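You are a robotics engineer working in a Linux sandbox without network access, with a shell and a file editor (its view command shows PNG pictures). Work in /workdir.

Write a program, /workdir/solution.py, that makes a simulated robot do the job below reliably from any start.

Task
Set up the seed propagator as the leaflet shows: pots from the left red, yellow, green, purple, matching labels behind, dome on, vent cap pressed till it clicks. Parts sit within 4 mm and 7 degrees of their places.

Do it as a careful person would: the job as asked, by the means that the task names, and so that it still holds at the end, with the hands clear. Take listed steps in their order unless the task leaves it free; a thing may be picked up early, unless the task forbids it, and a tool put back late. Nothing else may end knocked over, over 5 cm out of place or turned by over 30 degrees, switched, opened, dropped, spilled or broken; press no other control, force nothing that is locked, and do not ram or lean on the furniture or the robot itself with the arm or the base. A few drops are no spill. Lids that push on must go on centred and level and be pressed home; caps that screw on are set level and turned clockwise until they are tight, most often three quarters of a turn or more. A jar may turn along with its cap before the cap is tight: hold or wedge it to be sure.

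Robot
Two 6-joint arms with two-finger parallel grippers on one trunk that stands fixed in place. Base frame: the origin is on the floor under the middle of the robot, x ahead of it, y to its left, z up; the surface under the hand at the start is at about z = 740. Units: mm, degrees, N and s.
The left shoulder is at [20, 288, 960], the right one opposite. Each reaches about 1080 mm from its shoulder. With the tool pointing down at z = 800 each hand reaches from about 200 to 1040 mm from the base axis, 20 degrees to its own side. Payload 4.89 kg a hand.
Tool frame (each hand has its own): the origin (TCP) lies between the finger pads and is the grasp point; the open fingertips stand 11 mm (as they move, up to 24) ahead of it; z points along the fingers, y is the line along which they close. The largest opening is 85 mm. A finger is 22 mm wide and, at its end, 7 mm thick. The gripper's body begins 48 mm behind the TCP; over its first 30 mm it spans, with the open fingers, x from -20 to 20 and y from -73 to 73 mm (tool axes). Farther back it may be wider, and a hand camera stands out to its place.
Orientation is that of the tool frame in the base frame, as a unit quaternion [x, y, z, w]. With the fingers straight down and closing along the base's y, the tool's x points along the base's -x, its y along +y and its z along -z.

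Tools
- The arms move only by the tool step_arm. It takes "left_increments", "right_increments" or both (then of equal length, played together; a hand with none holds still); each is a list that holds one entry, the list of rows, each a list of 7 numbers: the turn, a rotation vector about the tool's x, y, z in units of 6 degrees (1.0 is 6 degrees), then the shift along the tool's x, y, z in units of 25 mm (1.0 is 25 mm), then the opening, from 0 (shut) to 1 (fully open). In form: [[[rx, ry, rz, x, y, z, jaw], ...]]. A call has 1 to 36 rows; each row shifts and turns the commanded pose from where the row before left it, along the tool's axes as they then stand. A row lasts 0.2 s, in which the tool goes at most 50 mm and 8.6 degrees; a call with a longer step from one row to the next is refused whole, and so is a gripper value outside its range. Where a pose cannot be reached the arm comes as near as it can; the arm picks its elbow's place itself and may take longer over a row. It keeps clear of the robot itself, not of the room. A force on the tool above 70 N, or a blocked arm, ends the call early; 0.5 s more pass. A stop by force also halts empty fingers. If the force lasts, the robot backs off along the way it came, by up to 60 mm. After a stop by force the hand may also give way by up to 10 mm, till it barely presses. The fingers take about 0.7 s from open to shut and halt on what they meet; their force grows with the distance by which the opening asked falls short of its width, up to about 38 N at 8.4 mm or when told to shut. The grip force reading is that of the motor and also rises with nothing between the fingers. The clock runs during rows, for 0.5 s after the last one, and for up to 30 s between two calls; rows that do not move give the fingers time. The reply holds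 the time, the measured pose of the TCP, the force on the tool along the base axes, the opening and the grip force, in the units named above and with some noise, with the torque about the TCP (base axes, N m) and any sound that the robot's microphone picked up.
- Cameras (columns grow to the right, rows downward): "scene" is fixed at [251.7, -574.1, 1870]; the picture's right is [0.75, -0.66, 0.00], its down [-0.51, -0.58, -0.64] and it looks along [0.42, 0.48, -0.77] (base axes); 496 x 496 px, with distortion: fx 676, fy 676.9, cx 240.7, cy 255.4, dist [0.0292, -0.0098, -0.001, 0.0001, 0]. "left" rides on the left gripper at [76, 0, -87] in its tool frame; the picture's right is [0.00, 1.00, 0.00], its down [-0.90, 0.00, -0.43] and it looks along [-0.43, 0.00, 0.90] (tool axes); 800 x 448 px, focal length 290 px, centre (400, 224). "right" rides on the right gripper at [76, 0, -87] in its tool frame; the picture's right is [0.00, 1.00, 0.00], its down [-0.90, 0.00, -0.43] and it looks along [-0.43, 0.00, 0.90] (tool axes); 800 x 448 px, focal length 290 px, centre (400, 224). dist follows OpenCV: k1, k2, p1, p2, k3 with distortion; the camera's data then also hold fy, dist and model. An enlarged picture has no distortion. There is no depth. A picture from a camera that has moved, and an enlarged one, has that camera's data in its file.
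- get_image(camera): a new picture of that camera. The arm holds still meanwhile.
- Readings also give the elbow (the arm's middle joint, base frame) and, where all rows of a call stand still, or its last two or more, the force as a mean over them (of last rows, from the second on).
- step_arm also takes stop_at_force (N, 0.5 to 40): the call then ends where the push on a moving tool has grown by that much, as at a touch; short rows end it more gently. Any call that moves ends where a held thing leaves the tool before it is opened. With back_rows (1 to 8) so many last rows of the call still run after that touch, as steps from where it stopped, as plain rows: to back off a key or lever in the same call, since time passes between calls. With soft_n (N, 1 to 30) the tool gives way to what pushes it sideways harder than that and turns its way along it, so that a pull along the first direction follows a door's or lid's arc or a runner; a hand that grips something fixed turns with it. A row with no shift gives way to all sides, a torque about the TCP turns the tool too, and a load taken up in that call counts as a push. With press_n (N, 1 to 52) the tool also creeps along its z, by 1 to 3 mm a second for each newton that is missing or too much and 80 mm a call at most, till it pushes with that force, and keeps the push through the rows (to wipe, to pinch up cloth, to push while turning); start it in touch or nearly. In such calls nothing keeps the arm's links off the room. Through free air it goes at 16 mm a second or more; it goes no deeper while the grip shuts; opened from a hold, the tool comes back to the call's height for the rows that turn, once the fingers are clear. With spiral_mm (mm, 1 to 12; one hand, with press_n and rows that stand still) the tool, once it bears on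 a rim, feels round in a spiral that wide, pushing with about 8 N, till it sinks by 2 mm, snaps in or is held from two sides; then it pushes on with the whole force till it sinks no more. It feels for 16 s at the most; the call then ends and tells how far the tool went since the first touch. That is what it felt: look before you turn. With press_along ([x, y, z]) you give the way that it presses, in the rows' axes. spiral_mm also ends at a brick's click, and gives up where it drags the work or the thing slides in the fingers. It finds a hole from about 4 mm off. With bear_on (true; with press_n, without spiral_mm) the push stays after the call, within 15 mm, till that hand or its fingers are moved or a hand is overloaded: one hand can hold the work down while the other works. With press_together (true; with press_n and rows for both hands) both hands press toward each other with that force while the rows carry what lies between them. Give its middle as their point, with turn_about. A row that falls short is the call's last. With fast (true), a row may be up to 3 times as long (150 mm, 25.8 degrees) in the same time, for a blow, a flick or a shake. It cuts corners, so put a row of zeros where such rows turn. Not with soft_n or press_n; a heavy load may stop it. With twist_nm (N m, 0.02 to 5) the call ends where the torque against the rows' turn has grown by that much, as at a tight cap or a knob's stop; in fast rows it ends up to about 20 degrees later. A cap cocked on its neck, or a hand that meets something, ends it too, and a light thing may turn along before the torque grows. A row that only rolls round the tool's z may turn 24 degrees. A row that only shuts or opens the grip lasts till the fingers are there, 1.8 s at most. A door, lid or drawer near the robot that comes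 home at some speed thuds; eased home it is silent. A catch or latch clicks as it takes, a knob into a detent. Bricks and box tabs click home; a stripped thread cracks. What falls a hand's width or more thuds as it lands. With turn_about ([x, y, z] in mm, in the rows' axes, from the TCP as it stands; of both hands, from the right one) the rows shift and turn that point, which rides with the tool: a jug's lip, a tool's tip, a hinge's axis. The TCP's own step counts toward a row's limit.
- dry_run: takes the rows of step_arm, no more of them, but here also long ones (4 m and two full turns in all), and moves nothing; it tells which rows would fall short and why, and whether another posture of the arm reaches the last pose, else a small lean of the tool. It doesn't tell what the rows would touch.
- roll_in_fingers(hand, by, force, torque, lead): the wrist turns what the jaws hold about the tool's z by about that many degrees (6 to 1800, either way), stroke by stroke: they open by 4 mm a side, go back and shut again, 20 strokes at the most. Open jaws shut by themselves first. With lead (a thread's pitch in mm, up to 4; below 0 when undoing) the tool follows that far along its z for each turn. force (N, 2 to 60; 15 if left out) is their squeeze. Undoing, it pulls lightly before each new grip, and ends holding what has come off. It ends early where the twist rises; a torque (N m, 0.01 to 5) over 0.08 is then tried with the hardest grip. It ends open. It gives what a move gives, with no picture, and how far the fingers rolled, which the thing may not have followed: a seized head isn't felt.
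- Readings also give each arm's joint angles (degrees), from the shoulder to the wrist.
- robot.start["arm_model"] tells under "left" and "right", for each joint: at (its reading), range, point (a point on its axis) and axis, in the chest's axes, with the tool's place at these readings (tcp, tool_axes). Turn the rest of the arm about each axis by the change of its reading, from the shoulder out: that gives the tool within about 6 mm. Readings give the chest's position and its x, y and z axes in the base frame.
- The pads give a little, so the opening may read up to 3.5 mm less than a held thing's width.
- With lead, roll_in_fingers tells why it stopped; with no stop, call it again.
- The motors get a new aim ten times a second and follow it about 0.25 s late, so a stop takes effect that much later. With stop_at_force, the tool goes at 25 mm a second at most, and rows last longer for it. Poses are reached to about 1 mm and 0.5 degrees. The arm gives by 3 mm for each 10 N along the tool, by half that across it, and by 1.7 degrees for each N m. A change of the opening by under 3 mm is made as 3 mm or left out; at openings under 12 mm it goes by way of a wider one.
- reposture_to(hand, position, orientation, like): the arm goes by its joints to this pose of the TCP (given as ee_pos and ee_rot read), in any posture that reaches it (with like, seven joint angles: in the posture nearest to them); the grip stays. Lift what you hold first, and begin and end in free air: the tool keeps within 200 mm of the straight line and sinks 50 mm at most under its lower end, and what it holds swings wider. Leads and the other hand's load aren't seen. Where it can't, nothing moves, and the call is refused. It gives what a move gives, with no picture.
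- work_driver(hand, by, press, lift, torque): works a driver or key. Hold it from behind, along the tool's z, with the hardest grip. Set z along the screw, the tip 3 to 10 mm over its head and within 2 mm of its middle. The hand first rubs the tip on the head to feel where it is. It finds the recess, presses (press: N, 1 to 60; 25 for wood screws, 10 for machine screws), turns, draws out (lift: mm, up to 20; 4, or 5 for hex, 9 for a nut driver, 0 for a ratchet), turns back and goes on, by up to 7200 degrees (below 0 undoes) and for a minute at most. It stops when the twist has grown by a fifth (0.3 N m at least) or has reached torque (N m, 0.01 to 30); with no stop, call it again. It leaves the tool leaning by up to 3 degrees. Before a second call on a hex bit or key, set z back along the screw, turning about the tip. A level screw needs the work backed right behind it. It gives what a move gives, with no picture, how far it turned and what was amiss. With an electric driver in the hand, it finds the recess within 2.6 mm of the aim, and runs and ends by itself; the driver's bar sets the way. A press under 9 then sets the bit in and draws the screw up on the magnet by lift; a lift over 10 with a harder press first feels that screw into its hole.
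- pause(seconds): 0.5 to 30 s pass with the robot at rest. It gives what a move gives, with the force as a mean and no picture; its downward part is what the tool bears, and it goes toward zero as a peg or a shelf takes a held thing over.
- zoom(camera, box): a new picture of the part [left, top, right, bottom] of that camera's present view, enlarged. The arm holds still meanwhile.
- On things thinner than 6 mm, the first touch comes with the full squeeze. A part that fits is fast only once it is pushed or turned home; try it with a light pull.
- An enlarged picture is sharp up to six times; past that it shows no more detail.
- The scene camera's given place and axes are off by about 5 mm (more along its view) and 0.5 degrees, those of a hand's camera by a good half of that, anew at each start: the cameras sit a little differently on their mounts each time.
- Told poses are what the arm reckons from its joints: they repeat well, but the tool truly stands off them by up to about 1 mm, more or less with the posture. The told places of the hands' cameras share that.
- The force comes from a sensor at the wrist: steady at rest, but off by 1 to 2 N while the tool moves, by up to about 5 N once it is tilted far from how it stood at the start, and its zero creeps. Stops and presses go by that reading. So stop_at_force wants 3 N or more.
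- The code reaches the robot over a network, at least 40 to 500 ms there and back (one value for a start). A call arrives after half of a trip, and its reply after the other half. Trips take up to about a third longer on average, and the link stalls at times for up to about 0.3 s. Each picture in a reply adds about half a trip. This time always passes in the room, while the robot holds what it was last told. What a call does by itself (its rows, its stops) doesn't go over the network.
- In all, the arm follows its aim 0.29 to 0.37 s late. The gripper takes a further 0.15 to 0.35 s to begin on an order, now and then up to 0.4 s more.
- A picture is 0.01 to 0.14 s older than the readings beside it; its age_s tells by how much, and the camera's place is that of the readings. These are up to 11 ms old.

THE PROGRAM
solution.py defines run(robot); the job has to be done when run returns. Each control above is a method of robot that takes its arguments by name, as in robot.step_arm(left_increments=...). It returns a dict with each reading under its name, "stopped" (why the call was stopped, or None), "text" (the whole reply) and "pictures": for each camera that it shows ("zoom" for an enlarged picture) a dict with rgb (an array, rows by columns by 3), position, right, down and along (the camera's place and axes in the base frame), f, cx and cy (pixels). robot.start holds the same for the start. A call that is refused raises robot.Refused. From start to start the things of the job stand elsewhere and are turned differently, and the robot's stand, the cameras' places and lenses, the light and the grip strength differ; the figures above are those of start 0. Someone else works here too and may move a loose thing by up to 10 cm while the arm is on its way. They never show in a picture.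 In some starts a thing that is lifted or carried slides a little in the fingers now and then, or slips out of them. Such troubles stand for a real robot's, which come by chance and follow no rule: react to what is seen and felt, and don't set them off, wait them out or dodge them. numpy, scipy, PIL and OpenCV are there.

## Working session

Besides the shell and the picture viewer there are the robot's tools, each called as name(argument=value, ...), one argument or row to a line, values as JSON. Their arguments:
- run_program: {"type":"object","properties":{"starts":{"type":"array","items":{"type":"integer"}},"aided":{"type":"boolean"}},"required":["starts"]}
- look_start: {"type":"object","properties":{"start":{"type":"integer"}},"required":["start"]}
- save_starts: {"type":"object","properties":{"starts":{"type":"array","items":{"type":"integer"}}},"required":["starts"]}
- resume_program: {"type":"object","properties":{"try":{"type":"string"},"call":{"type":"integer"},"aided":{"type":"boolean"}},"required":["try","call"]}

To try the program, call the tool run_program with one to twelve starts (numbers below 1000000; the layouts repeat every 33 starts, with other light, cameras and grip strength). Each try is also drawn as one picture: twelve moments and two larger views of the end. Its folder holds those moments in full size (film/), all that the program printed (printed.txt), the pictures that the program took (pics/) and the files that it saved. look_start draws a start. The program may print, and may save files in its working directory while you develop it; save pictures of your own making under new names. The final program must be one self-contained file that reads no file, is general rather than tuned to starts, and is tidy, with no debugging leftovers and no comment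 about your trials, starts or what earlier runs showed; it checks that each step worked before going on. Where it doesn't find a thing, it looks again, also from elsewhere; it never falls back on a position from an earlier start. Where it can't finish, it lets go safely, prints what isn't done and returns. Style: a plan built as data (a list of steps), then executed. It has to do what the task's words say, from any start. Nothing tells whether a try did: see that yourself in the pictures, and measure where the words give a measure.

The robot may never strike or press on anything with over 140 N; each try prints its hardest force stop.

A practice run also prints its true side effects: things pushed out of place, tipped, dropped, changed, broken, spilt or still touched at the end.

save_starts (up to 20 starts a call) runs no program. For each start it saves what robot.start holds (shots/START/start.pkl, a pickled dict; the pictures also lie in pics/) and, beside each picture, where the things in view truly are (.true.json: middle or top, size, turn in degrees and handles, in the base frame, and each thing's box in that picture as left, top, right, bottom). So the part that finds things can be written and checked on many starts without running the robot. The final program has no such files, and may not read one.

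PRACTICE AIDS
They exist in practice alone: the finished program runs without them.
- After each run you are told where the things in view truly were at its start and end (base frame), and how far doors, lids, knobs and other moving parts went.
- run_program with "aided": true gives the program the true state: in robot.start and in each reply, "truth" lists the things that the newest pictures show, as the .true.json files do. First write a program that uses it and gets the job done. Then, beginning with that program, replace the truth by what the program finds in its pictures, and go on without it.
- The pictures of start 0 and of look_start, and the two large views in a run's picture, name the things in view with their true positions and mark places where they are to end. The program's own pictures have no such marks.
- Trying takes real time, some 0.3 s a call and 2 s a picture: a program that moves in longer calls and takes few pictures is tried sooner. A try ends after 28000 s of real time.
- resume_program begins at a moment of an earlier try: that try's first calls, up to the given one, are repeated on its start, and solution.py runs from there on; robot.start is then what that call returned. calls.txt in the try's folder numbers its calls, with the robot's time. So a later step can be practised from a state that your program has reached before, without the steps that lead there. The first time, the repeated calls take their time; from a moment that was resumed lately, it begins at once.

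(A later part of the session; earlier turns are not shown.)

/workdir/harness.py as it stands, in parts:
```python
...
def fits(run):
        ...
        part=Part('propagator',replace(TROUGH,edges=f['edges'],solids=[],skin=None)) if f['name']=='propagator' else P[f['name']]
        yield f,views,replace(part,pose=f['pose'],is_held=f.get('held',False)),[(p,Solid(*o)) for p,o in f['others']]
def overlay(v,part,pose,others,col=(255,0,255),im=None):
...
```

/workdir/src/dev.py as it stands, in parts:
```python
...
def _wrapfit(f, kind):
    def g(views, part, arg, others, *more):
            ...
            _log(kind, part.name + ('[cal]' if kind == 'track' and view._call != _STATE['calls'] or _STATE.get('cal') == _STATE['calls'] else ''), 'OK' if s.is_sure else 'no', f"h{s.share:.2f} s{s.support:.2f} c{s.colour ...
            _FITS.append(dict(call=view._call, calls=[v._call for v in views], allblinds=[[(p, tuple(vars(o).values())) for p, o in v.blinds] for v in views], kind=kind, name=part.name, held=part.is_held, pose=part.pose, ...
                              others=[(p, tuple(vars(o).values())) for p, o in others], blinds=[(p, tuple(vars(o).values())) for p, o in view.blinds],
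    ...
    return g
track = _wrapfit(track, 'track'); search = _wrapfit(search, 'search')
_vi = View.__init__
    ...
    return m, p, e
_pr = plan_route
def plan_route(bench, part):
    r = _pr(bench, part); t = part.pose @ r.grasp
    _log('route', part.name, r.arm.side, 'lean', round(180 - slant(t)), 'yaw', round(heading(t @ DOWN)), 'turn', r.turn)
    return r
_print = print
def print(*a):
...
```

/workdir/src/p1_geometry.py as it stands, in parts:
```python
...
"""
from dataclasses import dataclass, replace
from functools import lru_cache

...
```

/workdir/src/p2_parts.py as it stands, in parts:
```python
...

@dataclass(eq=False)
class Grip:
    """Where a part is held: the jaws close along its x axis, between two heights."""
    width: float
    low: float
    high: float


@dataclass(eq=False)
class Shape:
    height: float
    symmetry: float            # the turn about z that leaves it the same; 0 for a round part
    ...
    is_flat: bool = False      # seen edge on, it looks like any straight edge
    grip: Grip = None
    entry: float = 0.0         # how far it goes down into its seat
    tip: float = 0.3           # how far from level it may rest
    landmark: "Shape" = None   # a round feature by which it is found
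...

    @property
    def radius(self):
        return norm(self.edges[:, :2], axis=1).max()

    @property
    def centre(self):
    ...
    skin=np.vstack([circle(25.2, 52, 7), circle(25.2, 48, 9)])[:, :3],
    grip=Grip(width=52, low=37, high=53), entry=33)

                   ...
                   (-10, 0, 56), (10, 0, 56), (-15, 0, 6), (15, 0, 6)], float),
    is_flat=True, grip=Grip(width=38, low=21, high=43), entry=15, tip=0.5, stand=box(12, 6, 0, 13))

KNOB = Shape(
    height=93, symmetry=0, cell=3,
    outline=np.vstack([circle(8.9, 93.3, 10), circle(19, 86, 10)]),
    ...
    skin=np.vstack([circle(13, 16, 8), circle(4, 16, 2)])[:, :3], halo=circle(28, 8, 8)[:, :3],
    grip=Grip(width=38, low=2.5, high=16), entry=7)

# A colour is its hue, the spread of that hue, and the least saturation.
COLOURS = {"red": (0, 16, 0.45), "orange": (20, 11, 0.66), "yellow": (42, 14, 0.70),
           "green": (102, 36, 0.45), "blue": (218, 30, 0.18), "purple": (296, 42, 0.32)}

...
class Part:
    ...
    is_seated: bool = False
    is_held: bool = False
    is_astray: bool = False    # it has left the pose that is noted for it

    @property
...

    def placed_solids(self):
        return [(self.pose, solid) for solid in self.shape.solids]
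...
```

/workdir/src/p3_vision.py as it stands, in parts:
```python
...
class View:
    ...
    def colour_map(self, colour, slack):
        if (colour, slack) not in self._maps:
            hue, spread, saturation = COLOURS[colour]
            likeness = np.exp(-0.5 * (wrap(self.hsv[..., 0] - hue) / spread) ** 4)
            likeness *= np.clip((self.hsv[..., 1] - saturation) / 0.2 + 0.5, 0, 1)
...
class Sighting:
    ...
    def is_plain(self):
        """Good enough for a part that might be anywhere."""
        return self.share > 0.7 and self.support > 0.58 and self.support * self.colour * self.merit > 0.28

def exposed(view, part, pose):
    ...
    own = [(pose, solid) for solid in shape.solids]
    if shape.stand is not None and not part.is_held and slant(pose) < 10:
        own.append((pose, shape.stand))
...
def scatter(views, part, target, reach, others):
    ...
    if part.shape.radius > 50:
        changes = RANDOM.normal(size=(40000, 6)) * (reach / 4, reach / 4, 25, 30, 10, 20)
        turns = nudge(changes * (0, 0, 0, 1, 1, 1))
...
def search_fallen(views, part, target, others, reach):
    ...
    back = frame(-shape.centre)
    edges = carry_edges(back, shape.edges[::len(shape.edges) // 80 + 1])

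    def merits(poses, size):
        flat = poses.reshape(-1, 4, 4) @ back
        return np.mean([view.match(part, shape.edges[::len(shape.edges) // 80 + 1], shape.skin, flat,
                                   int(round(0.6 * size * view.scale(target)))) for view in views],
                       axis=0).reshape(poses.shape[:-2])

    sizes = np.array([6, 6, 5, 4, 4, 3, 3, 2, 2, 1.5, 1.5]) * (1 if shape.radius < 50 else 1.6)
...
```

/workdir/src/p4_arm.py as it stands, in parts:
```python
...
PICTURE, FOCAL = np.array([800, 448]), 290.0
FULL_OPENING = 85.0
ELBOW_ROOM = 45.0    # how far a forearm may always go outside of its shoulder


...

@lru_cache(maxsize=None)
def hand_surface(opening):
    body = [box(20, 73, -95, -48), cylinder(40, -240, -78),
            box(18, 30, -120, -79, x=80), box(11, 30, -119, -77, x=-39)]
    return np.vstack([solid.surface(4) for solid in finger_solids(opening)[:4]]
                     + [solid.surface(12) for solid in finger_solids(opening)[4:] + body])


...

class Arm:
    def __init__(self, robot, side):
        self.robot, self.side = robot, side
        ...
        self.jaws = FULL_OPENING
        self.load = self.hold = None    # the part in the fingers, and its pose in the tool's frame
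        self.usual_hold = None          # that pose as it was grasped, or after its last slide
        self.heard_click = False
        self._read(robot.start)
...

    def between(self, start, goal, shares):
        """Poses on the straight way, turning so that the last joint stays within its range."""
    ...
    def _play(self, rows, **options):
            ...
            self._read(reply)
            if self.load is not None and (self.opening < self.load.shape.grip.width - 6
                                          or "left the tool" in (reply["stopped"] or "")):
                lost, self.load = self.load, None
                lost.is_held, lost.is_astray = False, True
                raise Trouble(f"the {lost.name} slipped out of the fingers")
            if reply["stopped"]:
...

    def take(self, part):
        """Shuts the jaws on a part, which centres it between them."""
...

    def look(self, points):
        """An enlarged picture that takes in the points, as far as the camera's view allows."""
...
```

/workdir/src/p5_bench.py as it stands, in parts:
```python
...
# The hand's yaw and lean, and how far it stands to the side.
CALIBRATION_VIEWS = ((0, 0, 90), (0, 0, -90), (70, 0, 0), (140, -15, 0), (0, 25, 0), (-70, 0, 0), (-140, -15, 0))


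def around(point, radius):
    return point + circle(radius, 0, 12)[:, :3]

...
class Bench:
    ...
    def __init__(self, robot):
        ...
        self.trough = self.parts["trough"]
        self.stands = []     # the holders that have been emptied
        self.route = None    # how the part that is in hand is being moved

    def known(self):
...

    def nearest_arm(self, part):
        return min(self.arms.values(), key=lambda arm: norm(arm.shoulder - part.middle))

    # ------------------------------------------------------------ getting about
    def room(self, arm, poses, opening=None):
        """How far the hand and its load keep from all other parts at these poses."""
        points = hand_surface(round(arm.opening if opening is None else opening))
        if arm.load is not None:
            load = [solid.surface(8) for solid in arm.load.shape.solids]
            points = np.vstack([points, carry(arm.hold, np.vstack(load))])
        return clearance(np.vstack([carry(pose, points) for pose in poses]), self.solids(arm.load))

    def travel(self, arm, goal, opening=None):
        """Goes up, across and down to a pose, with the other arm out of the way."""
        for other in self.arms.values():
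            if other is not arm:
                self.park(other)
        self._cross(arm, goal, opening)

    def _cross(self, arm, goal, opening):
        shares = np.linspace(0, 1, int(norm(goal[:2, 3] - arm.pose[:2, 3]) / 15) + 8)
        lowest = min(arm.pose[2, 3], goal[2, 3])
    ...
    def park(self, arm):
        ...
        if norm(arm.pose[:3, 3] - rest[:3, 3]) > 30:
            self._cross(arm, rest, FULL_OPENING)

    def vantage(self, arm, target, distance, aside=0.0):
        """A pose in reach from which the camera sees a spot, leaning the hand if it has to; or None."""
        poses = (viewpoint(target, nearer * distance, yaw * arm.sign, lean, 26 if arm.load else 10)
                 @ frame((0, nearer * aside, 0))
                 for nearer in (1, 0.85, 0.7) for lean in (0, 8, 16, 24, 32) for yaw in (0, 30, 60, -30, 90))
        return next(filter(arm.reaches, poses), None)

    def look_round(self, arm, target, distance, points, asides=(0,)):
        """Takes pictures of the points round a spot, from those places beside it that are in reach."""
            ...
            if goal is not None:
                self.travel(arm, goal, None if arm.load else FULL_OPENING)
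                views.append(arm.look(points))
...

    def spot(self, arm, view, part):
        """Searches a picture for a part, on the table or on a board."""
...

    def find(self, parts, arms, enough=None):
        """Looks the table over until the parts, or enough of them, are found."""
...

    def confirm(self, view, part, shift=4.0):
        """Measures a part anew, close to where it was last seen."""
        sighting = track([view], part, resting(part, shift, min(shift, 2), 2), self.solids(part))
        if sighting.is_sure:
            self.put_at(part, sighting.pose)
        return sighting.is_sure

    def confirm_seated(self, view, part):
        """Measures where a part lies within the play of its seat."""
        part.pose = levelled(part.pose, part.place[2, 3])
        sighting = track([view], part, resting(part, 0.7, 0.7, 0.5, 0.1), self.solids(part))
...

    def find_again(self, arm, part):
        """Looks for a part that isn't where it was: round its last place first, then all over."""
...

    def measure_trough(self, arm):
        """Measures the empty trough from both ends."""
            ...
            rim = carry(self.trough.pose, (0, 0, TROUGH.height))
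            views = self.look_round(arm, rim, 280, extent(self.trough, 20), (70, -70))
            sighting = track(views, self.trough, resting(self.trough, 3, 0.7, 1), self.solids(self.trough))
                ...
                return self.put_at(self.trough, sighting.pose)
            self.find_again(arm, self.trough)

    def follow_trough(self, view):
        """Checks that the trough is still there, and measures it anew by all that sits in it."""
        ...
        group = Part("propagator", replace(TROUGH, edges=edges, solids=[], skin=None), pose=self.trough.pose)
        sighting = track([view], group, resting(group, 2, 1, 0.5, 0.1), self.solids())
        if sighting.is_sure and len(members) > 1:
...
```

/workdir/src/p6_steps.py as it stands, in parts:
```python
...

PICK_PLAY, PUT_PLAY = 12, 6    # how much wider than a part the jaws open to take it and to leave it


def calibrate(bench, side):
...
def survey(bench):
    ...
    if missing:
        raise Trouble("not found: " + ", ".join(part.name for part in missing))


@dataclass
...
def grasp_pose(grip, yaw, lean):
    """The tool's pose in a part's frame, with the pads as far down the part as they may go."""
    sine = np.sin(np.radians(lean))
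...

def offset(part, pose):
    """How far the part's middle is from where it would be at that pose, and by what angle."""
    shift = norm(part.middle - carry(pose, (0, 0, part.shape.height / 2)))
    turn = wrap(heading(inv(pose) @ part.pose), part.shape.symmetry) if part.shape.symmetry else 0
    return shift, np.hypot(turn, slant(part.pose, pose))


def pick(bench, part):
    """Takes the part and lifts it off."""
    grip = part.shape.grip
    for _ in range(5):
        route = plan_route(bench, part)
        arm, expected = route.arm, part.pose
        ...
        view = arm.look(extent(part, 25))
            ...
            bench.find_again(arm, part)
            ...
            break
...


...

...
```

View /workdir/tmp/a.png

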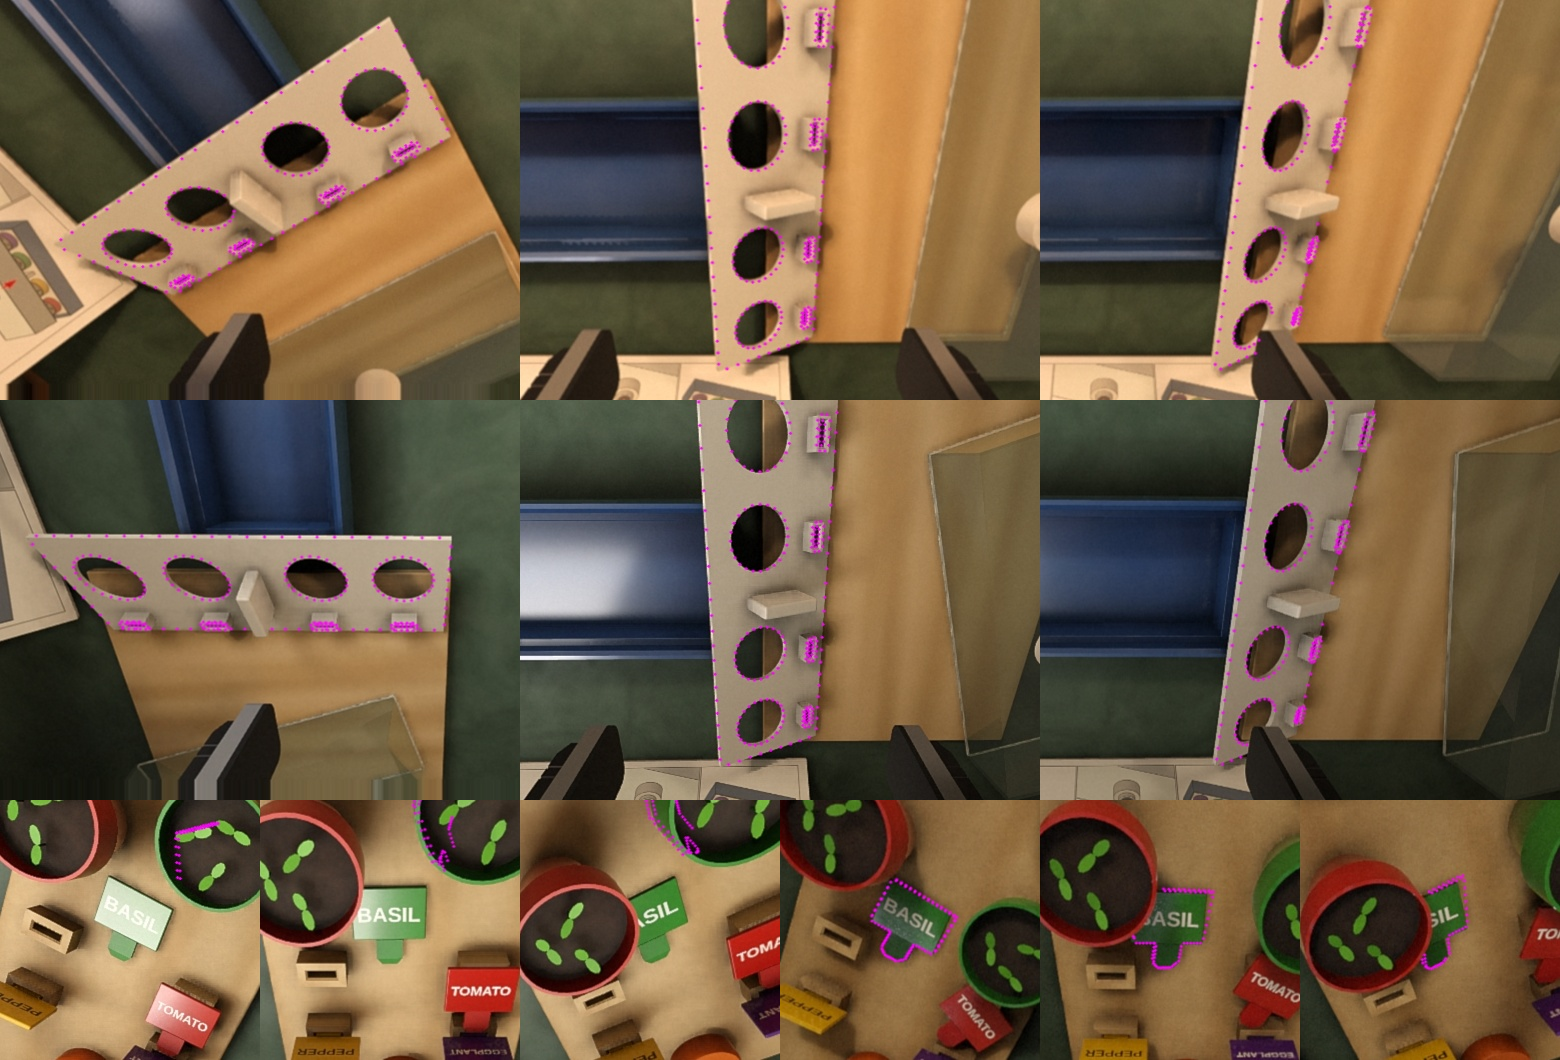

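```bash
cd /workdir && cat > /tmp/e5.py <<'EOF'
import sys; sys.path.insert(0,'/workdir')
from ed import *
sub('p2_parts.py',
'''    """Where a part is held: the jaws close along its x axis, between two heights."""
    width: float
    low: float
    high: float

''','''    """Where a part is held to set it down: the jaws close along its x axis, between two heights."""
    width: float
    low: float
    high: float


@dataclass(eq=False)
class Pinch:
    """Where a fallen part can be picked up."""
    width: float
    patch: np.ndarray    # a row of points, midway between the jaws
    axes: np.ndarray     # the jaws close along y of these


def across(width, low, high):
    return Pinch(width, np.linspace((0, 0, low), (0, 0, high), 9), frame(yaw=90))

''',
'''    grip: Grip = None
''','''    grip: Grip = None
    pinches: tuple = ()
''',
'''    grip=Grip(width=52, low=37, high=53), entry=33)''',
'''    grip=Grip(width=52, low=37, high=53), pinches=(across(41, 4, 24), across(52, 36, 50)), entry=33)''',
'''    is_flat=True, grip=Grip(width=38, low=21, high=43), entry=15, tip=0.5, stand=box(12, 6, 0, 13))''',
'''    is_flat=True, grip=Grip(width=38, low=21, high=43),
    pinches=(across(14, 4, 13), across(38, 16, 26), across(38, 24, 38),
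             Pinch(43, np.linspace((-4, 0, 21.5), (4, 0, 21.5), 9), frame(roll=90))),
    entry=15, tip=0.5, stand=box(12, 6, 0, 13))''',
'''    grip=Grip(width=38, low=2.5, high=16), entry=7)''',
'''    grip=Grip(width=38, low=2.5, high=16), pinches=(across(38, 2, 12),), entry=7)''',
'''# A colour is its hue, the spread of that hue, and the least saturation.
COLOURS = {"red": (0, 16, 0.45), "orange": (20, 11, 0.66), "yellow": (42, 14, 0.70),
           "green": (102, 36, 0.45), "blue": (218, 30, 0.18), "purple": (296, 42, 0.32)}''',
'''# A colour is its hue, the spread of that hue, and its least saturation in shade and in glare.
COLOURS = {"red": (0, 16, 0.45, 0.3), "orange": (20, 11, 0.66, 0.64), "yellow": (42, 14, 0.70, 0.66),
           "green": (102, 36, 0.45, 0.15), "blue": (218, 30, 0.18, 0.18), "purple": (296, 42, 0.32, 0.12)}''',
'''    is_held: bool = False
    is_astray: bool = False    # it has left the pose that is noted for it
''','''    holder: "Arm" = None
    is_astray: bool = False    # it has left the pose that is noted for it
    has_fallen: bool = False   # it may lie any way
''',
'''    def placed_solids(self):''','''    @property
    def heights(self):
        return carry(self.pose, self.shape.edges[:, :3])[:, 2]

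    def placed_solids(self):''')
sub('p3_vision.py',
'''            hue, spread, saturation = COLOURS[colour]
''','''            hue, spread, *saturations = COLOURS[colour]
            saturation = np.interp(self.hsv[..., 2], (100, 170), saturations)
''',
'not part.is_held and slant','part.holder is None and slant',
'return self.share > 0.7 and self.support > 0.58 and','return self.share > 0.6 and self.support > 0.55 and',
'(reach / 4, reach / 4, 25, 30, 10, 20)','(reach / 4, reach / 4, 25, 35, 10, 20)',
'''    edges = carry_edges(back, shape.edges[::len(shape.edges) // 80 + 1])
''','''    edges = shape.edges[::len(shape.edges) // 80 + 1]
''',
'''        return np.mean([view.match(part, shape.edges[::len(shape.edges) // 80 + 1], shape.skin, flat,
                                   int(round(0.6 * size * view.scale(target)))) for view in views],
                       axis=0).reshape(poses.shape[:-2])
''','''        marks = np.mean([view.match(part, edges, shape.skin, flat, round(0.6 * size * view.scale(target)))
                         for view in views], axis=0)
        if not shape.pinches:
            marks *= flat[:, 2, 2] > -0.2
        return marks.reshape(poses.shape[:-2])
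''')
sub('p4_arm.py',
'''@lru_cache(maxsize=None)
def hand_surface(opening):
    body = [box(20, 73, -95, -48), cylinder(40, -240, -78),
            box(18, 30, -120, -79, x=80), box(11, 30, -119, -77, x=-39)]
    return np.vstack([solid.surface(4) for solid in finger_solids(opening)[:4]]
                     + [solid.surface(12) for solid in finger_solids(opening)[4:] + body])
''','''def hand_solids(opening):
    return finger_solids(opening) + [box(20, 73, -95, -48), cylinder(40, -240, -78),
                                     box(18, 30, -120, -79, x=80), box(11, 30, -119, -77, x=-39)]


@lru_cache(maxsize=None)
def hand_surface(opening):
    return np.vstack([solid.surface(3 if index < 4 else 12) for index, solid in enumerate(hand_solids(opening))])
''',
'''class Arm:
''','''@dataclass
class Grasp:
    arm: "Arm"
    tool: np.ndarray       # the tool's pose in the part's frame
    width: float
    turn: float = None     # how the part is turned on its seat; None if it can't be seated from this grasp
    spare: float = 3.0     # how far short of that pose the fingers may stop


class Arm:
''',
'''        self.load = self.hold = None    # the part in the fingers, and its pose in the tool's frame
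        self.usual_hold = None          # that pose as it was grasped, or after its last slide
''','''        self.load = self.grasp = None   # the part in the fingers, and how it was taken
        self.hold = None                # the load's pose in the tool's frame
        self.usual_hold = None          # that pose as it was grasped, or after its last slide
        self.lie = None                 # a pose in which the load can rest
''',
'''    def between(self, start''','''    def bulk(self, pose, opening):
        """Points on the hand, and under the joints behind it."""
        joints = np.linspace(carry(pose, (0, 0, -242)), self.shoulder + self.posture(pose)[0], 4)
        return np.vstack([carry(pose, hand_surface(round(opening))),
                          *(joint + circle(45, -66, 8)[:, :3] for joint in joints)])

    def between(self, start''',
'''            if self.load is not None and (self.opening < self.load.shape.grip.width - 6
                                          or "left the tool" in (reply["stopped"] or "")):
                lost, self.load = self.load, None
                lost.is_held, lost.is_astray = False, True
''','''            if self.load is not None and (self.opening < self.grasp.width - 6
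                                          or "left the tool" in (reply["stopped"] or "")):
                lost, self.load = self.load, None
                lost.holder, lost.is_astray = None, True
''')
between('p4_arm.py','    def take(self','    def look(self','''    def take(self, part, grasp):
        """Shuts the jaws on a part, which centres it between them."""
        self.set_jaws(grasp.width - 9)
        if not -5 < self.opening - grasp.width < 2.5:
            raise Trouble(f"the jaws shut to {self.opening:.0f} mm on the {part.name}")
        self.load, self.grasp, self.hold = part, grasp, inv(self.pose) @ part.pose
        self.hold[1, 3] -= carry(self.hold, grasp.tool[:3, 3])[1]
        self.usual_hold, self.lie = self.hold, part.pose if grasp.turn is None else part.place
        part.holder, part.is_seated, part.has_fallen = self, False, False

    def release(self):
        if self.load.holder is self:
            self.load.holder = None
        self.load = None
        self.set_jaws(self.grasp.width + PUT_PLAY)

''')
sub('p4_arm.py','''FULL_OPENING = 85.0
''','''FULL_OPENING = 85.0
PICK_PLAY, PUT_PLAY = 12, 6    # how much wider than a part the jaws open to take it and to leave it
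''')

sub('p5_bench.py',
'''        self.stands = []     # the holders that have been emptied
        self.route = None    # how the part that is in hand is being moved
''','''        self.stands = []     # the labels' holders
        self.misses = []     # poses of the tool at which a grasp came to nothing
''',
'''    def nearest_arm(self, part):
        return min(self.arms.values(), key=lambda arm: norm(arm.shoulder - part.middle))
''','''    def other(self, arm):
        return next(other for other in self.arms.values() if other is not arm)

    def free_arm(self, point):
        """The nearest arm whose hand is empty."""
        return min(self.arms.values(), key=lambda arm: (arm.load is not None, norm(arm.shoulder - point)))
''',
'''        points = hand_surface(round(arm.opening if opening is None else opening))
        if arm.load is not None:
            load = [solid.surface(8) for solid in arm.load.shape.solids]
            points = np.vstack([points, carry(arm.hold, np.vstack(load))])
        return clearance(np.vstack([carry(pose, points) for pose in poses]), self.solids(arm.load))
''','''        points = [arm.bulk(pose, arm.opening if opening is None else opening) for pose in poses]
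        if arm.load is not None:
            load = np.vstack([solid.surface(8) for solid in arm.load.shape.solids])
            points += [carry(pose @ arm.hold, load) for pose in poses]
        return clearance(np.vstack(points), self.solids(arm.load))
''',
'''        for other in self.arms.values():
            if other is not arm:
                self.park(other)
        self._cross(arm, goal, opening)

    def _cross(self, arm, goal, opening):
''','''        self.park(self.other(arm))
        self.cross(arm, goal, opening)

    def cross(self, arm, goal, opening):
        """Goes to a pose at a height that clears all parts; empty jaws change their opening up there."""
        opening = None if arm.load else opening
''',
'self._cross(arm, rest, FULL_OPENING)','self.cross(arm, rest, FULL_OPENING)',
'self.travel(arm, goal, None if arm.load else FULL_OPENING)','self.travel(arm, goal, FULL_OPENING)')
between('p5_bench.py','    def spot(self','    def find(self','''    def surroundings(self, part):
        """The solids that may hide a part or be in its way; the trough takes its contents along."""
        return self.solids(part, *(member for member in self.known() if member.is_seated and part is self.trough))

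    def upright_sightings(self, arm, view, part):
        """Searches a picture for a part that stands on a board, and for one on the table."""
        levels = (TABLE,) if part is self.trough else (TABLE + BOARD, TABLE)[:1 + arm.is_calibrated]
        rise = 1.0 if arm.is_calibrated else 6.0
        return [search(view, part, frame((0, 0, level)), self.surroundings(part), rise) for level in levels]

    def accept(self, part, sighting):
        """Takes a sighting for the part, if it is plain and the spot is free."""
        seen = replace(part, pose=sighting.pose)
        is_found = (sighting.is_plain and seen.heights.min() > TABLE - 15
                    and clearance(carry(seen.pose, part.shape.edges[:, :3]), self.surroundings(part)) > -8
                    and all(norm(other.middle - seen.middle) > 15 or other.is_astray or slant(seen.pose) > 10
                            for other in self.known() if other is not part and other.shape is part.shape))
        if is_found:
            self.put_at(part, sighting.pose)
        return is_found

    def spot(self, arm, view, part):
        """Searches a picture for a part that stands upright."""
        sightings = self.upright_sightings(arm, view, part)
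        return self.accept(part, sightings[-1] if sightings[-1].rank > 1.4 * sightings[0].rank else sightings[0])

    def locate(self, arm, views, part, target, reach):
        """Searches pictures of a spot for a part, whichever way it lies."""
        others = self.surroundings(part)
        guesses = [replace(part, pose=sighting.pose) for view in views[:2]
                   for sighting in self.upright_sightings(arm, view, part) if sighting.is_sure]
        fits = [track(views, guess, adrift(guess, 1.5), others) for guess in guesses]
        if part is not self.trough:
            fits.append(search_fallen(views, part, target, others, reach))
        part.has_fallen = True
        return any(self.accept(part, fit) for fit in sorted(fits, key=lambda fit: -fit.rank)[:1])

''')
between('p5_bench.py','    def confirm(self','    def confirm_seated','''    def confirm(self, view, part, shift=4.0):
        """Measures a part anew, close to where it was last seen."""
        is_loose = part.has_fallen or part.holder is not None
        freedom = adrift(part, shift / 2) if is_loose else resting(part, shift, min(shift, 2), 2)
        sighting = track([view], part, freedom, self.solids(part))
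        if sighting.is_sure:
            self.put_at(part, sighting.pose)
        return sighting

''')
between('p5_bench.py','    def find_again','    def measure_trough','''    def find_again(self, part):
        """Looks for a part that isn't where it was: round its last place first, then all over."""
        part.is_astray = True
        last = part.middle[:2]
        near = (260, 400) if part.shape.radius < 50 else (340, 420)
        tour = sorted(((np.array([x, y]), 380) for _, x, y, _ in TOUR), key=lambda spot: norm(spot[0] - last))
        for place, distance in [(last, distance) for distance in near] + tour:
            target = np.r_[place, TABLE + 35]
            arm = self.free_arm(target)
            views = self.look_round(arm, target, distance, around(target, 0.55 * distance), ROUND_VIEWS)
            if views and self.locate(arm, views, part, target, 0.5 * distance):
                return
        raise Trouble(f"the {part.name} is nowhere to be seen")

''')
sub('p5_bench.py','self.find_again(arm, self.trough)','self.find_again(self.trough)',
'''    def vantage(self, arm, target, distance, aside=0.0):''','''    def vantage(self, arm, target, distance, aside):''',
'''                 @ frame((0, nearer * aside, 0))
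''','''                 @ frame((*np.multiply(aside, nearer * distance), 0))
''',
'points, asides=(0,)):','points, asides=((0, 0),)):',
'extent(self.trough, 20), (70, -70))','extent(self.trough, 20), PAIRED_VIEWS)',
'''(-140, -15, 0))
''','''(-140, -15, 0))
# How far back and to the side the camera stands, as shares of its distance.
PAIRED_VIEWS = ((0, 0.25), (0, -0.25))
ROUND_VIEWS = ((0, 0.45), (0.35, 0), (0, -0.45))
''',
'''    def follow_trough(self, view):''','''    def follow_trough(self, views):''',
'track([view], group,','track(views, group,')
EOF
python3 /tmp/e5.py && cat > src/p5c_grasps.py <<'EOF'


# ---------------------------------------------------------------- choosing grasps

MEETING = (620, 0, 1000)    # where one hand passes a part to the other
LEANS = (0, 5, 10, 15, 20, 25, 30, 35, 40, -10, -20)


def grip_pose(grip, yaw, lean):
    """The tool's pose in a part's frame, with the pads as far down the part as they may go."""
    sine = np.sin(np.radians(lean))
    aside = np.clip(0.5 * (grip.high - grip.low) * sine, -8, 8)
    crossing = (0, 0, grip.low + (11 - abs(aside)) * abs(sine))
    return pointing(crossing, yaw, lean) @ frame((-aside, 0, -fingertip(grip.width)))


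def meeting_pose(given, taken):
    """A pose of the part at which two hands with these grasps come from their own sides; or None."""
    lean = slant(given.tool, taken.tool) / 2
    for yaw in (35, 50):
        ways = [pointing(MEETING, yaw - 90 * grasp.arm.sign, lean) for grasp in (given, taken)]
        pose = frame(MEETING)
        pose[:3, :3] = Rotation.align_vectors(
            [ways[0][:3, 2], ways[1][:3, 2], ways[0][:3, 0]],
            [given.tool[:3, 2], taken.tool[:3, 2], given.tool[:3, 0]], (1, 1, 1e-3))[0].as_matrix()
        if all(grasp.arm.reaches(pose @ grasp.tool @ frame((0, 0, -back), turn))
               for grasp in (given, taken) for back, turn in ((0, 15), (70, -15))):
            return pose
    return None


class Planner:
    """Weighs the ways to get a part from where it lies onto its seat."""

    def __init__(self, bench, part):
        self.bench, self.part, self.shape = bench, part, part.shape
        floor = TABLE + BOARD * (part.heights.min() > TABLE + BOARD - 4)
        self.solids = bench.solids(part) + [(np.eye(4), box(2000, 2000, 0, floor - 2))]
        self.level = max(member.heights.max() for member in bench.known() if member.is_seated) + 20
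        self.yaws = (-90, 90) if self.shape.symmetry else range(-180, 180, 10)
        self._seatings = {}

    def strain(self, arm, tool, opening, lift):
        """How awkward a pose is: close to other things, steep, with the wrist turned far, or tried before."""
        if slant(tool, DOWN) > 52 or not (arm.reaches(tool) and arm.reaches(raised(tool, lift))):
            return np.inf
        room = clearance(arm.bulk(tool, opening), self.solids)
        misses = sum(norm(tool[:3, 3] - miss[:3, 3]) < 14 and norm(turn_between(tool, miss)) < 25
                     for miss in self.bench.misses)
        return (4 * max(5 - room, 0) + 100 * (room < 0.5) + 40 * misses
                + slant(tool, DOWN) / 4 + abs(arm.posture(tool)[1]) / 30)

    def picking(self, arm, tool, width):
        lift = max(self.level - self.part.heights.min(), 75)
        return self.strain(arm, self.part.pose @ tool, width + PICK_PLAY, lift)

    def seatings(self, arm, grip, lean):
        """The cost of setting the part down, for each direction in which the hand may face."""
        if (arm, grip.low, lean) not in self._seatings:
            place = self.part.place
            self._seatings[arm, grip.low, lean] = {
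                yaw: 20 * (lean < 0) + self.strain(arm, place @ grip_pose(grip, yaw, lean),
                                                   grip.width + PUT_PLAY, self.level - place[2, 3])
                for yaw in self.yaws}
        return self._seatings[arm, grip.low, lean]

    def direct(self):
        """The best grasp from which the part goes straight onto its seat, with its cost."""
        grip, best = self.shape.grip, (np.inf, None)
        reversal = np.inf if self.shape is PLATE else 15 * (self.shape is LABEL)
        for lean, arm in product(LEANS, self.bench.arms.values()):
            if abs(lean) / 4 > best[0]:
                break
            for yaw in self.yaws:
                tool = grip_pose(grip, yaw, lean)
                picking = self.picking(arm, tool, grip.width)
                for final, seating in self.seatings(arm, grip, lean).items() if picking < best[0] else ():
                    cost = picking + seating + (0 if final == yaw else reversal)
                    if cost < best[0]:
                        best = cost, Grasp(arm, tool, grip.width, final - yaw)
        return best

    def pinches(self):
        """The grasps that only pick the part up, with their costs."""
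        spins = (0,) if self.shape.symmetry else range(0, 180, 20)
        asides = (0, 5, -5, 9, -9, 13, -13) if self.shape.is_flat else (0, 5, -5)
        own = self.part.placed_solids()
        for pinch, spin in product(self.shape.pinches, spins):
            jaws, tip = frame(pinch.patch.mean(axis=0), spin) @ pinch.axes, fingertip(pinch.width)
            down = -(self.part.pose @ jaws)[2, :3]
            upright = np.degrees(np.arctan2(down[0], down[2]))
            for lean, aside in product((0, 5, -5, 10, -10, 20, -20, 30, -30), asides):
                tool = jaws @ frame(pitch=upright + lean) @ frame((aside, 0, -tip))
                patch = carry(inv(tool) @ frame(yaw=spin), pinch.patch)
                cover = np.mean((np.abs(patch[:, 0]) < 11) & (patch[:, 2] < tip + 1))
                tips = carry(self.part.pose @ tool @ frame((0, 0, 8)), hand_surface(pinch.width + 4))
                if cover < 0.3 or abs(down[1]) > 0.7 or clearance(tips, own) < 0.7:
                    continue
                for arm, flip in product(self.bench.arms.values(), (0, 180)):
                    cost = self.picking(arm, tool @ frame((0, 0, -2.5), flip), pinch.width) + 20 * (1 - cover)
                    if cost < 100:
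                        yield cost, Grasp(arm, tool @ frame((0, 0, 8), flip), pinch.width, spare=11)

    def meeting(self, given):
        """The other hand's grasp on a part that is held like this, and the part's pose for it; or None."""
        arm = self.bench.other(given.arm)
        hand = [(given.tool, solid) for play in (0, PUT_PLAY) for solid in hand_solids(given.width + play)]
        for shorter in (0, 8)[:1 + self.shape.is_flat]:
            grip = replace(self.shape.grip, low=self.shape.grip.low + shorter)
            cost, lean, final = min((cost, lean, yaw) for lean in LEANS
                                    for yaw, cost in self.seatings(arm, grip, lean).items())
            grasps = [Grasp(arm, grip_pose(grip, yaw, lean), grip.width, final - yaw) for yaw in self.yaws]
            rooms = [clearance(carry(grasp.tool, hand_surface(grip.width + PICK_PLAY)), hand) for grasp in grasps]
            for index in np.argsort(rooms)[::-1]:
                pose = meeting_pose(given, grasps[index]) if rooms[index] > 3 and cost < 100 else None
                if pose is not None:
                    return grasps[index], pose
        return None

    def choose(self):
        """The best grasp: a direct one if it can be had, else one for passing the part on or laying it aside."""
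        best = self.direct()
        if best[0] > 45 and self.part.has_fallen:
            for cost, grasp in sorted(self.pinches(), key=lambda option: option[0])[:60]:
                if cost + 25 > best[0]:
                    break
                cost += 25 if self.meeting(grasp) else 70
                best = min(best, (cost, grasp), key=lambda option: option[0])
        if best[0] > 200:
            raise Trouble(f"neither hand can take the {self.part.name} to its place")
        return best[1]
EOF
mv src/p5_bench.py src/p5a_bench.py; sed -i 's/^from functools import lru_cache/from functools import lru_cache\nfrom itertools import product/' src/p1_geometry.py
python3 - <<'EOF'
import sys; sys.path.insert(0,'/workdir')
from ed import *
sub('p6_steps.py','''PICK_PLAY, PUT_PLAY = 12, 6    # how much wider than a part the jaws open to take it and to leave it

''','',
'''        raise Trouble("not found: " + ", ".join(part.name for part in missing))
''','''        raise Trouble("not found: " + ", ".join(part.name for part in missing))
    bench.stands = [(part.pose, part.shape.stand) for part in bench.known() if part.shape.stand is not None]
''')
between('p6_steps.py','@dataclass\nclass Route',None,'''def offset(part, pose):
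    """How far the part's middle is from where it would be at that pose, and by what angle."""
    shift = norm(part.middle - carry(pose, (0, 0, part.shape.height / 2)))
    turn = wrap(heading(inv(pose) @ part.pose), part.shape.symmetry) if part.shape.symmetry else 0
    return shift, np.hypot(turn, slant(part.pose, pose))


def hover(part, grasp, height):
    """The grasp's pose, drawn back until the fingertips are that high above the part."""
    tool = part.pose @ grasp.tool
    way = np.array([0, 0, 1]) - tool[2, 1] * tool[:3, 1]
    tips = carry(tool, hand_surface(grasp.width + PICK_PLAY))[:, 2].min()
    top = carry(part.pose, (0, 0, part.shape.height))[2] if part.shape.radius > 50 else part.heights.max()
    return frame(way / way[2] * (top + height - tips)) @ tool


def close_in(bench, part, grasp):
    """Brings the open fingers round the part, and shuts them."""
    arm, goal, expected = grasp.arm, part.pose @ grasp.tool, part.pose
    bench.misses.append(goal)
    arm.feel(goal, pace=3 if grasp.spare < 5 else 1.5)
    if norm(arm.pose[:3, 3] - goal[:3, 3]) > grasp.spare:
        raise Trouble(f"the fingers met something on their way to the {part.name}")
    sighting = bench.confirm(arm.look(extent(part, 10)), part, 1.5)
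    if sighting.share > 0.2 and not (sighting.is_sure and offset(part, expected)[0] < 4):
        raise Trouble(f"the {part.name} isn't between the fingers")
    arm.take(part, grasp)
    bench.misses.clear()


def pick(bench, part):
    """Takes the part and lifts it off."""
    for count in range(5):
        grasp, expected = Planner(bench, part).choose(), part.pose
        arm = grasp.arm
        bench.travel(arm, hover(part, grasp, 22), grasp.width + PICK_PLAY)
        view = arm.look(extent(part, 25))
        sighting = bench.confirm(view, part)
        if max(offset(part, expected)) < 5 if sighting.is_sure else count and sighting.share < 0.2:
            break
        if not sighting.is_sure:
            bench.find_again(part)
    else:
        raise Trouble(f"the {part.name} doesn't stay put")
    arm.move(hover(part, grasp, 8))
    close_in(bench, part, grasp)
    for hand in bench.arms.values():
        hand.heard_click = False
    arm.move(raised(arm.pose, 18), pace=8)


def look_at_load(bench, arm):
    if not bench.follow_load(arm, arm.look(extent(arm.load, 10))):
        raise Trouble(f"the {arm.load.name} doesn't show in the fingers")


def hand_over(bench, part):
    """Passes a part that was picked up askew to the other hand, which takes it the right way."""
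    giver = part.holder
    look_at_load(bench, giver)
    meeting = Planner(bench, part).meeting(replace(giver.grasp, tool=inv(giver.hold)))
    if meeting is None:
        lay_aside(bench, giver)
        raise Trouble(f"the {part.name} had to be laid aside for a new grasp")
    grasp, pose = meeting
    taker = grasp.arm
    bench.travel(giver, pose @ inv(giver.hold))
    look_at_load(bench, giver)
    taker.jaws = grasp.width + PICK_PLAY
    taker.move(*(part.pose @ grasp.tool @ frame((0, 0, -back)) for back in (110, 45)))
    if not bench.confirm(taker.look(extent(part, 20)), part).is_sure:
        raise Trouble(f"the other hand doesn't see the {part.name}")
    taker.move(part.pose @ grasp.tool @ frame((0, 0, -30)), pace=10)
    close_in(bench, part, grasp)
    giver.release()
    giver.move(giver.pose @ frame((0, 0, -100)), pace=12)


def lay_aside(bench, arm):
    """Sets the load down on a free spot of the table."""
    part = arm.load
    lying = replace(part, pose=arm.lie)
    poses = (frame((x, y, TABLE + 30), yaw) @ frame((*-lying.middle[:2], -lying.heights.min())) @ arm.lie @ inv(arm.hold)
             for yaw in (0, 45, -45, 90, -90) for x in (600, 540) for y in arm.sign * np.array([120, 240, 0]))
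    goal = next((pose for pose in poses if arm.reaches(pose) and bench.room(arm, [raised(pose, -30)]) > 25), None)
    if goal is not None:
        bench.travel(arm, goal)
    arm.feel(raised(arm.pose, TABLE - 5 - part.heights.min()))
    arm.release()
    part.is_astray = True
    arm.move(raised(arm.pose, 60), pace=10)


def look_at_seat(bench, arm, part):
    """A picture of a part and what is round its seat, by which the seat is measured anew; or None."""
    view = arm.look(np.vstack([extent(part, 10), around(part.place[:3, 3], 75)]))
    if not bench.follow_trough([view]):
        return None
    if part.parent is not bench.trough:
        bench.confirm_seated(view, part.parent)
    return view


def put(bench, part):
    """Lines the held part up over its seat by sight, sets it down by touch and lets go."""
    arm, shape = part.holder, part.shape

    def over_seat(height):
        return raised(part.place @ frame(yaw=arm.grasp.turn), height) @ inv(arm.hold)

    def misalignment():
        edges = carry(arm.hold, shape.edges[:, :3])
        return norm((carry(arm.pose, edges) - carry(over_seat(shape.entry + 6), edges))[:, :2], axis=1).max()

    def gap():
        return part.pose[2, 3] - part.place[2, 3]

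    bench.travel(arm, over_seat(shape.entry + 25))
    for count in range(8):
        look_at_load(bench, arm)
        if look_at_seat(bench, arm, part) is None:
            bench.find_again(bench.trough)
            bench.travel(arm, over_seat(shape.entry + 25))
        elif count > 0 and misalignment() < 1.0 + 0.15 * count:
            break
        else:
            arm.move(over_seat(shape.entry + 6), pace=10)
    else:
        raise Trouble(f"the {part.name} can't be lined up")
    arm.feel(over_seat(shape.entry + 1), over_seat(-4))
    if gap() > 2.5:
        print("gap", "first", part.name, round(gap(), 1))
        arm.feel(over_seat(-4), force=13, pace=1)
    print("gap", part.name, round(gap(), 1))
    if gap() > 4:
        raise Trouble(f"the {part.name} stuck {gap():.0f} mm above its seat")
    arm.release()
    arm.move(hover(replace(part, pose=part.pose), replace(arm.grasp, tool=inv(arm.hold)), 25), pace=10)


def check_seated(bench, views, part):
    """Makes sure that a part sits in its place."""
    part.is_seated = False
    tip = np.degrees(1 / part.shape.radius)
    home = replace(part, pose=levelled(part.pose, part.place[2, 3]))
    snug, loose = (track(views, home, resting(home, *spreads), bench.solids(part))
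                   for spreads in ((1, 0.7, tip, tip / 4), (2.5, 3, 2 * tip, 2 * tip)))
    sighting = loose if loose.rank > 1.15 * snug.rank else snug
    if not sighting.is_sure:
        part.is_astray = True
        raise Trouble(f"the {part.name} doesn't show in its place")
    part.pose = sighting.pose
    shift, angle = offset(part, part.place)
    print("seat", part.name, (inv(part.parent.pose) @ part.pose)[:3, 3].round(1), round(angle, 1), sighting is loose)
    if shift > 3.2 or angle > 5.5:
        part.is_astray = True
        raise Trouble(f"the {part.name} sits {shift:.0f} mm and {angle:.0f} degrees off its place")
    part.pose, part.is_seated, part.has_fallen = levelled(part.pose, part.place[2, 3]), True, False


def review(bench, *parts):
    """Looks at parts that should be seated from two sides, and checks each."""
    target = np.mean([part.middle for part in parts], axis=0)
    points = np.vstack([extent(part, 40) for part in parts])
    for _ in range(2):
        views = bench.look_round(bench.free_arm(target), target, 230, points, PAIRED_VIEWS)
        if bench.follow_trough(views):
            break
        bench.find_again(bench.trough)
    for part in parts:
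        check_seated(bench, views, part)


def inspect(bench, arm, part):
    """Checks a part from where the hand is, if its seat shows from there."""
    view = look_at_seat(bench, arm, part)
    if view is None:
        review(bench, part)
    else:
        check_seated(bench, [view], part)


def seat(bench, name):
    """Gets a part from wherever it is onto its seat."""
    part = bench.parts[name]
    if part.is_astray:
        bench.find_again(part)
    if part.holder is None and np.all(np.less(offset(part, part.place), (4, 7))):
        return review(bench, part)
    if part.parent is bench.trough:
        bench.measure_trough(part.holder or Planner(bench, part).choose().arm)
    if part.holder is None:
        pick(bench, part)
    if part.holder.grasp.turn is None:
        hand_over(bench, part)
    arm = part.holder
    put(bench, part)
    inspect(bench, arm, part)


def look_over(bench):
    """Checks all pots and labels once more, and sets in anew any that has been disturbed."""
    parts = [part for part in bench.parts.values() if part.shape in (POT, LABEL)]
    for part in parts:
        if not part.is_seated:
            seat(bench, part.name)
    review(bench, *parts)


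def press_home(bench, name):
    """Presses on the middle of a part with shut fingers until it clicks."""
    part = bench.parts[name]

    def has_clicked():
        return any(arm.heard_click for arm in bench.arms.values())

    def over_top(arm, lean, height):
        top = carry(part.pose, (0, 0, part.shape.height + height))
        yaw = np.degrees(np.arctan2(*(top - arm.shoulder)[1::-1]))
        return pointing(top, yaw, lean) @ frame((0, 0, -fingertip(0)))

    if has_clicked():
        part.is_astray = False
    elif not part.is_seated:
        seat(bench, name)
    arm, lean = next((arm, lean) for lean in range(0, 41, 3) for arm in bench.arms.values()
                     if arm.reaches(over_top(arm, lean, 30)))
    bench.travel(arm, over_top(arm, lean, 30), 0.0)
    inspect(bench, arm, part)
    arm.move(over_top(arm, lean, 8))
    arm.feel(over_top(arm, lean, -3), force=4, pace=1)
    for force in (20, 32, 45):
        arm.press(force)
        if has_clicked():
            break
    arm.move(raised(arm.pose, 45), pace=10)
    if not has_clicked():
        part.is_seated = False
        raise Trouble(f"the {part.name} didn't click")
    inspect(bench, arm, part)


def back_off(bench):
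    """Frees the hands from whatever they touch, and keeps what they hold."""
    for arm in sorted(bench.arms.values(), key=lambda arm: arm.load is not None):
        if arm.load is None and arm.jaws < arm.opening - 2:
            arm.set_jaws(arm.opening + PUT_PLAY)
        if bench.room(arm, [arm.pose]) < 15 or arm.pose[2, 3] < TABLE + 60:
            arm.move(raised(arm.pose, 20) if arm.load else arm.pose @ frame((0, 0, -45)), pace=8)


def clear_hands(bench):
    for arm in bench.arms.values():
        if arm.load is not None:
            lay_aside(bench, arm)
    for arm in bench.arms.values():
        bench.park(arm)
''')
open('/workdir/src/p7_plan.py','w').write('''

# ---------------------------------------------------------------- the plan

@dataclass(eq=False)
class Step:
    title: str
    action: object
    arguments: tuple = ()
    group: str = None    # the steps of a group may be done in any order


PLAN = [
    Step("calibrate the left camera", calibrate, ("left",)),
    Step("calibrate the right camera", calibrate, ("right",)),
    Step("find all parts", survey),
    Step("set the plate into the trough", seat, ("plate",)),
    *(Step(f"set the {colour} pot in", seat, (f"{colour} pot",), "pots") for colour in ROW),
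    *(Step(f"stick the {colour} label in", seat, (f"{colour} label",), "labels") for colour in ROW),
    Step("look the pots and labels over", look_over),
    Step("put the dome on", seat, ("dome",)),
    Step("set the vent cap on", seat, ("cap",)),
    Step("press the vent cap home", press_home, ("cap",)),
    Step("take the hands away", clear_hands),
]
ATTEMPTS = 8


def attempt(bench, step, after_trouble):
    """Does a step once; tells whether it worked."""
    try:
        if after_trouble:
            back_off(bench)
        step.action(bench, *step.arguments)
        return True
    except (Trouble, bench.refusal) as trouble:
        print(f"Trying to {step.title}: {trouble}.")
        return False


def run(robot):
    bench = Bench(robot)
    pending, failures, went_well = list(PLAN), Counter(), True
    while pending and failures[pending[0]] < ATTEMPTS:
        step = pending[0]
        went_well = attempt(bench, step, not went_well)
        if went_well:
            pending.remove(step)
            continue
        failures[step] += 1
        if step.group and failures[step] == 3 and not any(arm.load for arm in bench.arms.values()):
            pending.remove(step)
            pending.insert(sum(other.group == step.group for other in pending), step)
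    if pending:
        any(attempt(bench, PLAN[-1], True) for _ in range(3))
        print("Not done:", "; ".join(step.title for step in pending))
''')
sub('p1_geometry.py','from dataclasses import','from collections import Counter\nfrom dataclasses import')
sub('dev.py',"held=part.is_held","held=part.holder is not None",
"track = _wrapfit(track, 'track');","search_fallen = _wrapfit(search_fallen, 'search_fallen'); track = _wrapfit(track, 'track');",
'''_pr = plan_route
def plan_route(bench, part):
    r = _pr(bench, part); t = part.pose @ r.grasp
    _log('route', part.name, r.arm.side, 'lean', round(180 - slant(t)), 'yaw', round(heading(t @ DOWN)), 'turn', r.turn)
    return r
''','''_pr = Planner.choose
def _choose(s):
    t0 = _time.process_time(); r = _pr(s); t = s.part.pose @ r.tool
    _log('route', s.part.name, r.arm.side, 'w', r.width, 'slant', round(180 - slant(t)), 'rel', round(180 - slant(r.tool)), 'yaw', round(heading(t @ DOWN)), 'turn', r.turn, f"{_time.process_time() - t0:.0f}s")
    return r
Planner.choose = _choose
''')
EOF
sed -i "s/is_held=f.get('held',False)/holder=f.get('held') or None/" harness.py
./build.sh
python3 - <<'EOF'
s=open('/workdir/t_route.py').read()
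a=s.index("if __name__"); s=s[:a]+'''if __name__=='__main__':
  for i in map(int,sys.argv[1:]):
    try: b=bench_of(i)
    except KeyError as e: print(i,'no truth',e); continue
    out=[]; t0=time.time()
    b.stands=[(p.pose,p.shape.stand) for p in b.known() if p.shape.stand is not None]
    for step in PLAN:
        if step.action is not seat: continue
        p=b.parts[step.arguments[0]]
        try:
            r=Planner(b,p).choose(); t=p.pose@r.tool; t2=p.place@frame(yaw=r.turn)@r.tool; s=b.solids(p)
            rooms=[clearance(r.arm.bulk(q,p.shape.grip.width+k),s) for q,k in ((t,PICK_PLAY),(t2,PUT_PLAY))]
            out.append(f"{r.arm.side[0].upper()}{180-slant(t):.0f}"+('!' if p.shape is LABEL and r.turn else '')+(f"({min(rooms):.0f})" if min(rooms)<4 else ''))
        except Trouble: out.append('FAIL')
        p.pose=p.place; p.is_seated=True
    print(i,b.trough.pose[:2,3],' '.join(out),f"{time.time()-t0:.0f}s",flush=True)
'''
open('/workdir/t_route.py','w').write(s)
EOF
(python3 t_route.py 0 2 4 7 & python3 t_route.py 22 23 25 16; wait) 2>&1 | cut -c1-150
```

```text
1798 solution.py
22 [883.  86.] L0 L25 L0 L5 R5(3) L20 R40 R20 R10 L5 R20 7s
0 [886.  82.] L0 L25 L0 L5 R5(3) L20 R35 R20 R15 L5 R20 7s
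23 [802.  90.] L0 R25 L0 R0 R0(3) L20 R20 R5 R0 L0 R10 6s
2 [802. 240.] L0 L0(3) L0 L0 L0(3) L0 L20 L10 L10 L0 L25 9s
25 [852.  90.] L0 R25 L0 R5 R0(3) L35 R30 R15 R10 L0 R20 5s
4 [802. 140.] L0 R25 L0 R0 R0(3) L15 R30 R10 R5 L0 R15 7s
16 [802. 190.] L0 L0(3) L0 L0 R0(3) L5 L30 L20 R10 L0 R20 8s
7 [852.  40.] L0 R25 L5 R0 R0(3) R35 R20 R10 R10 L0 R15 5s
```

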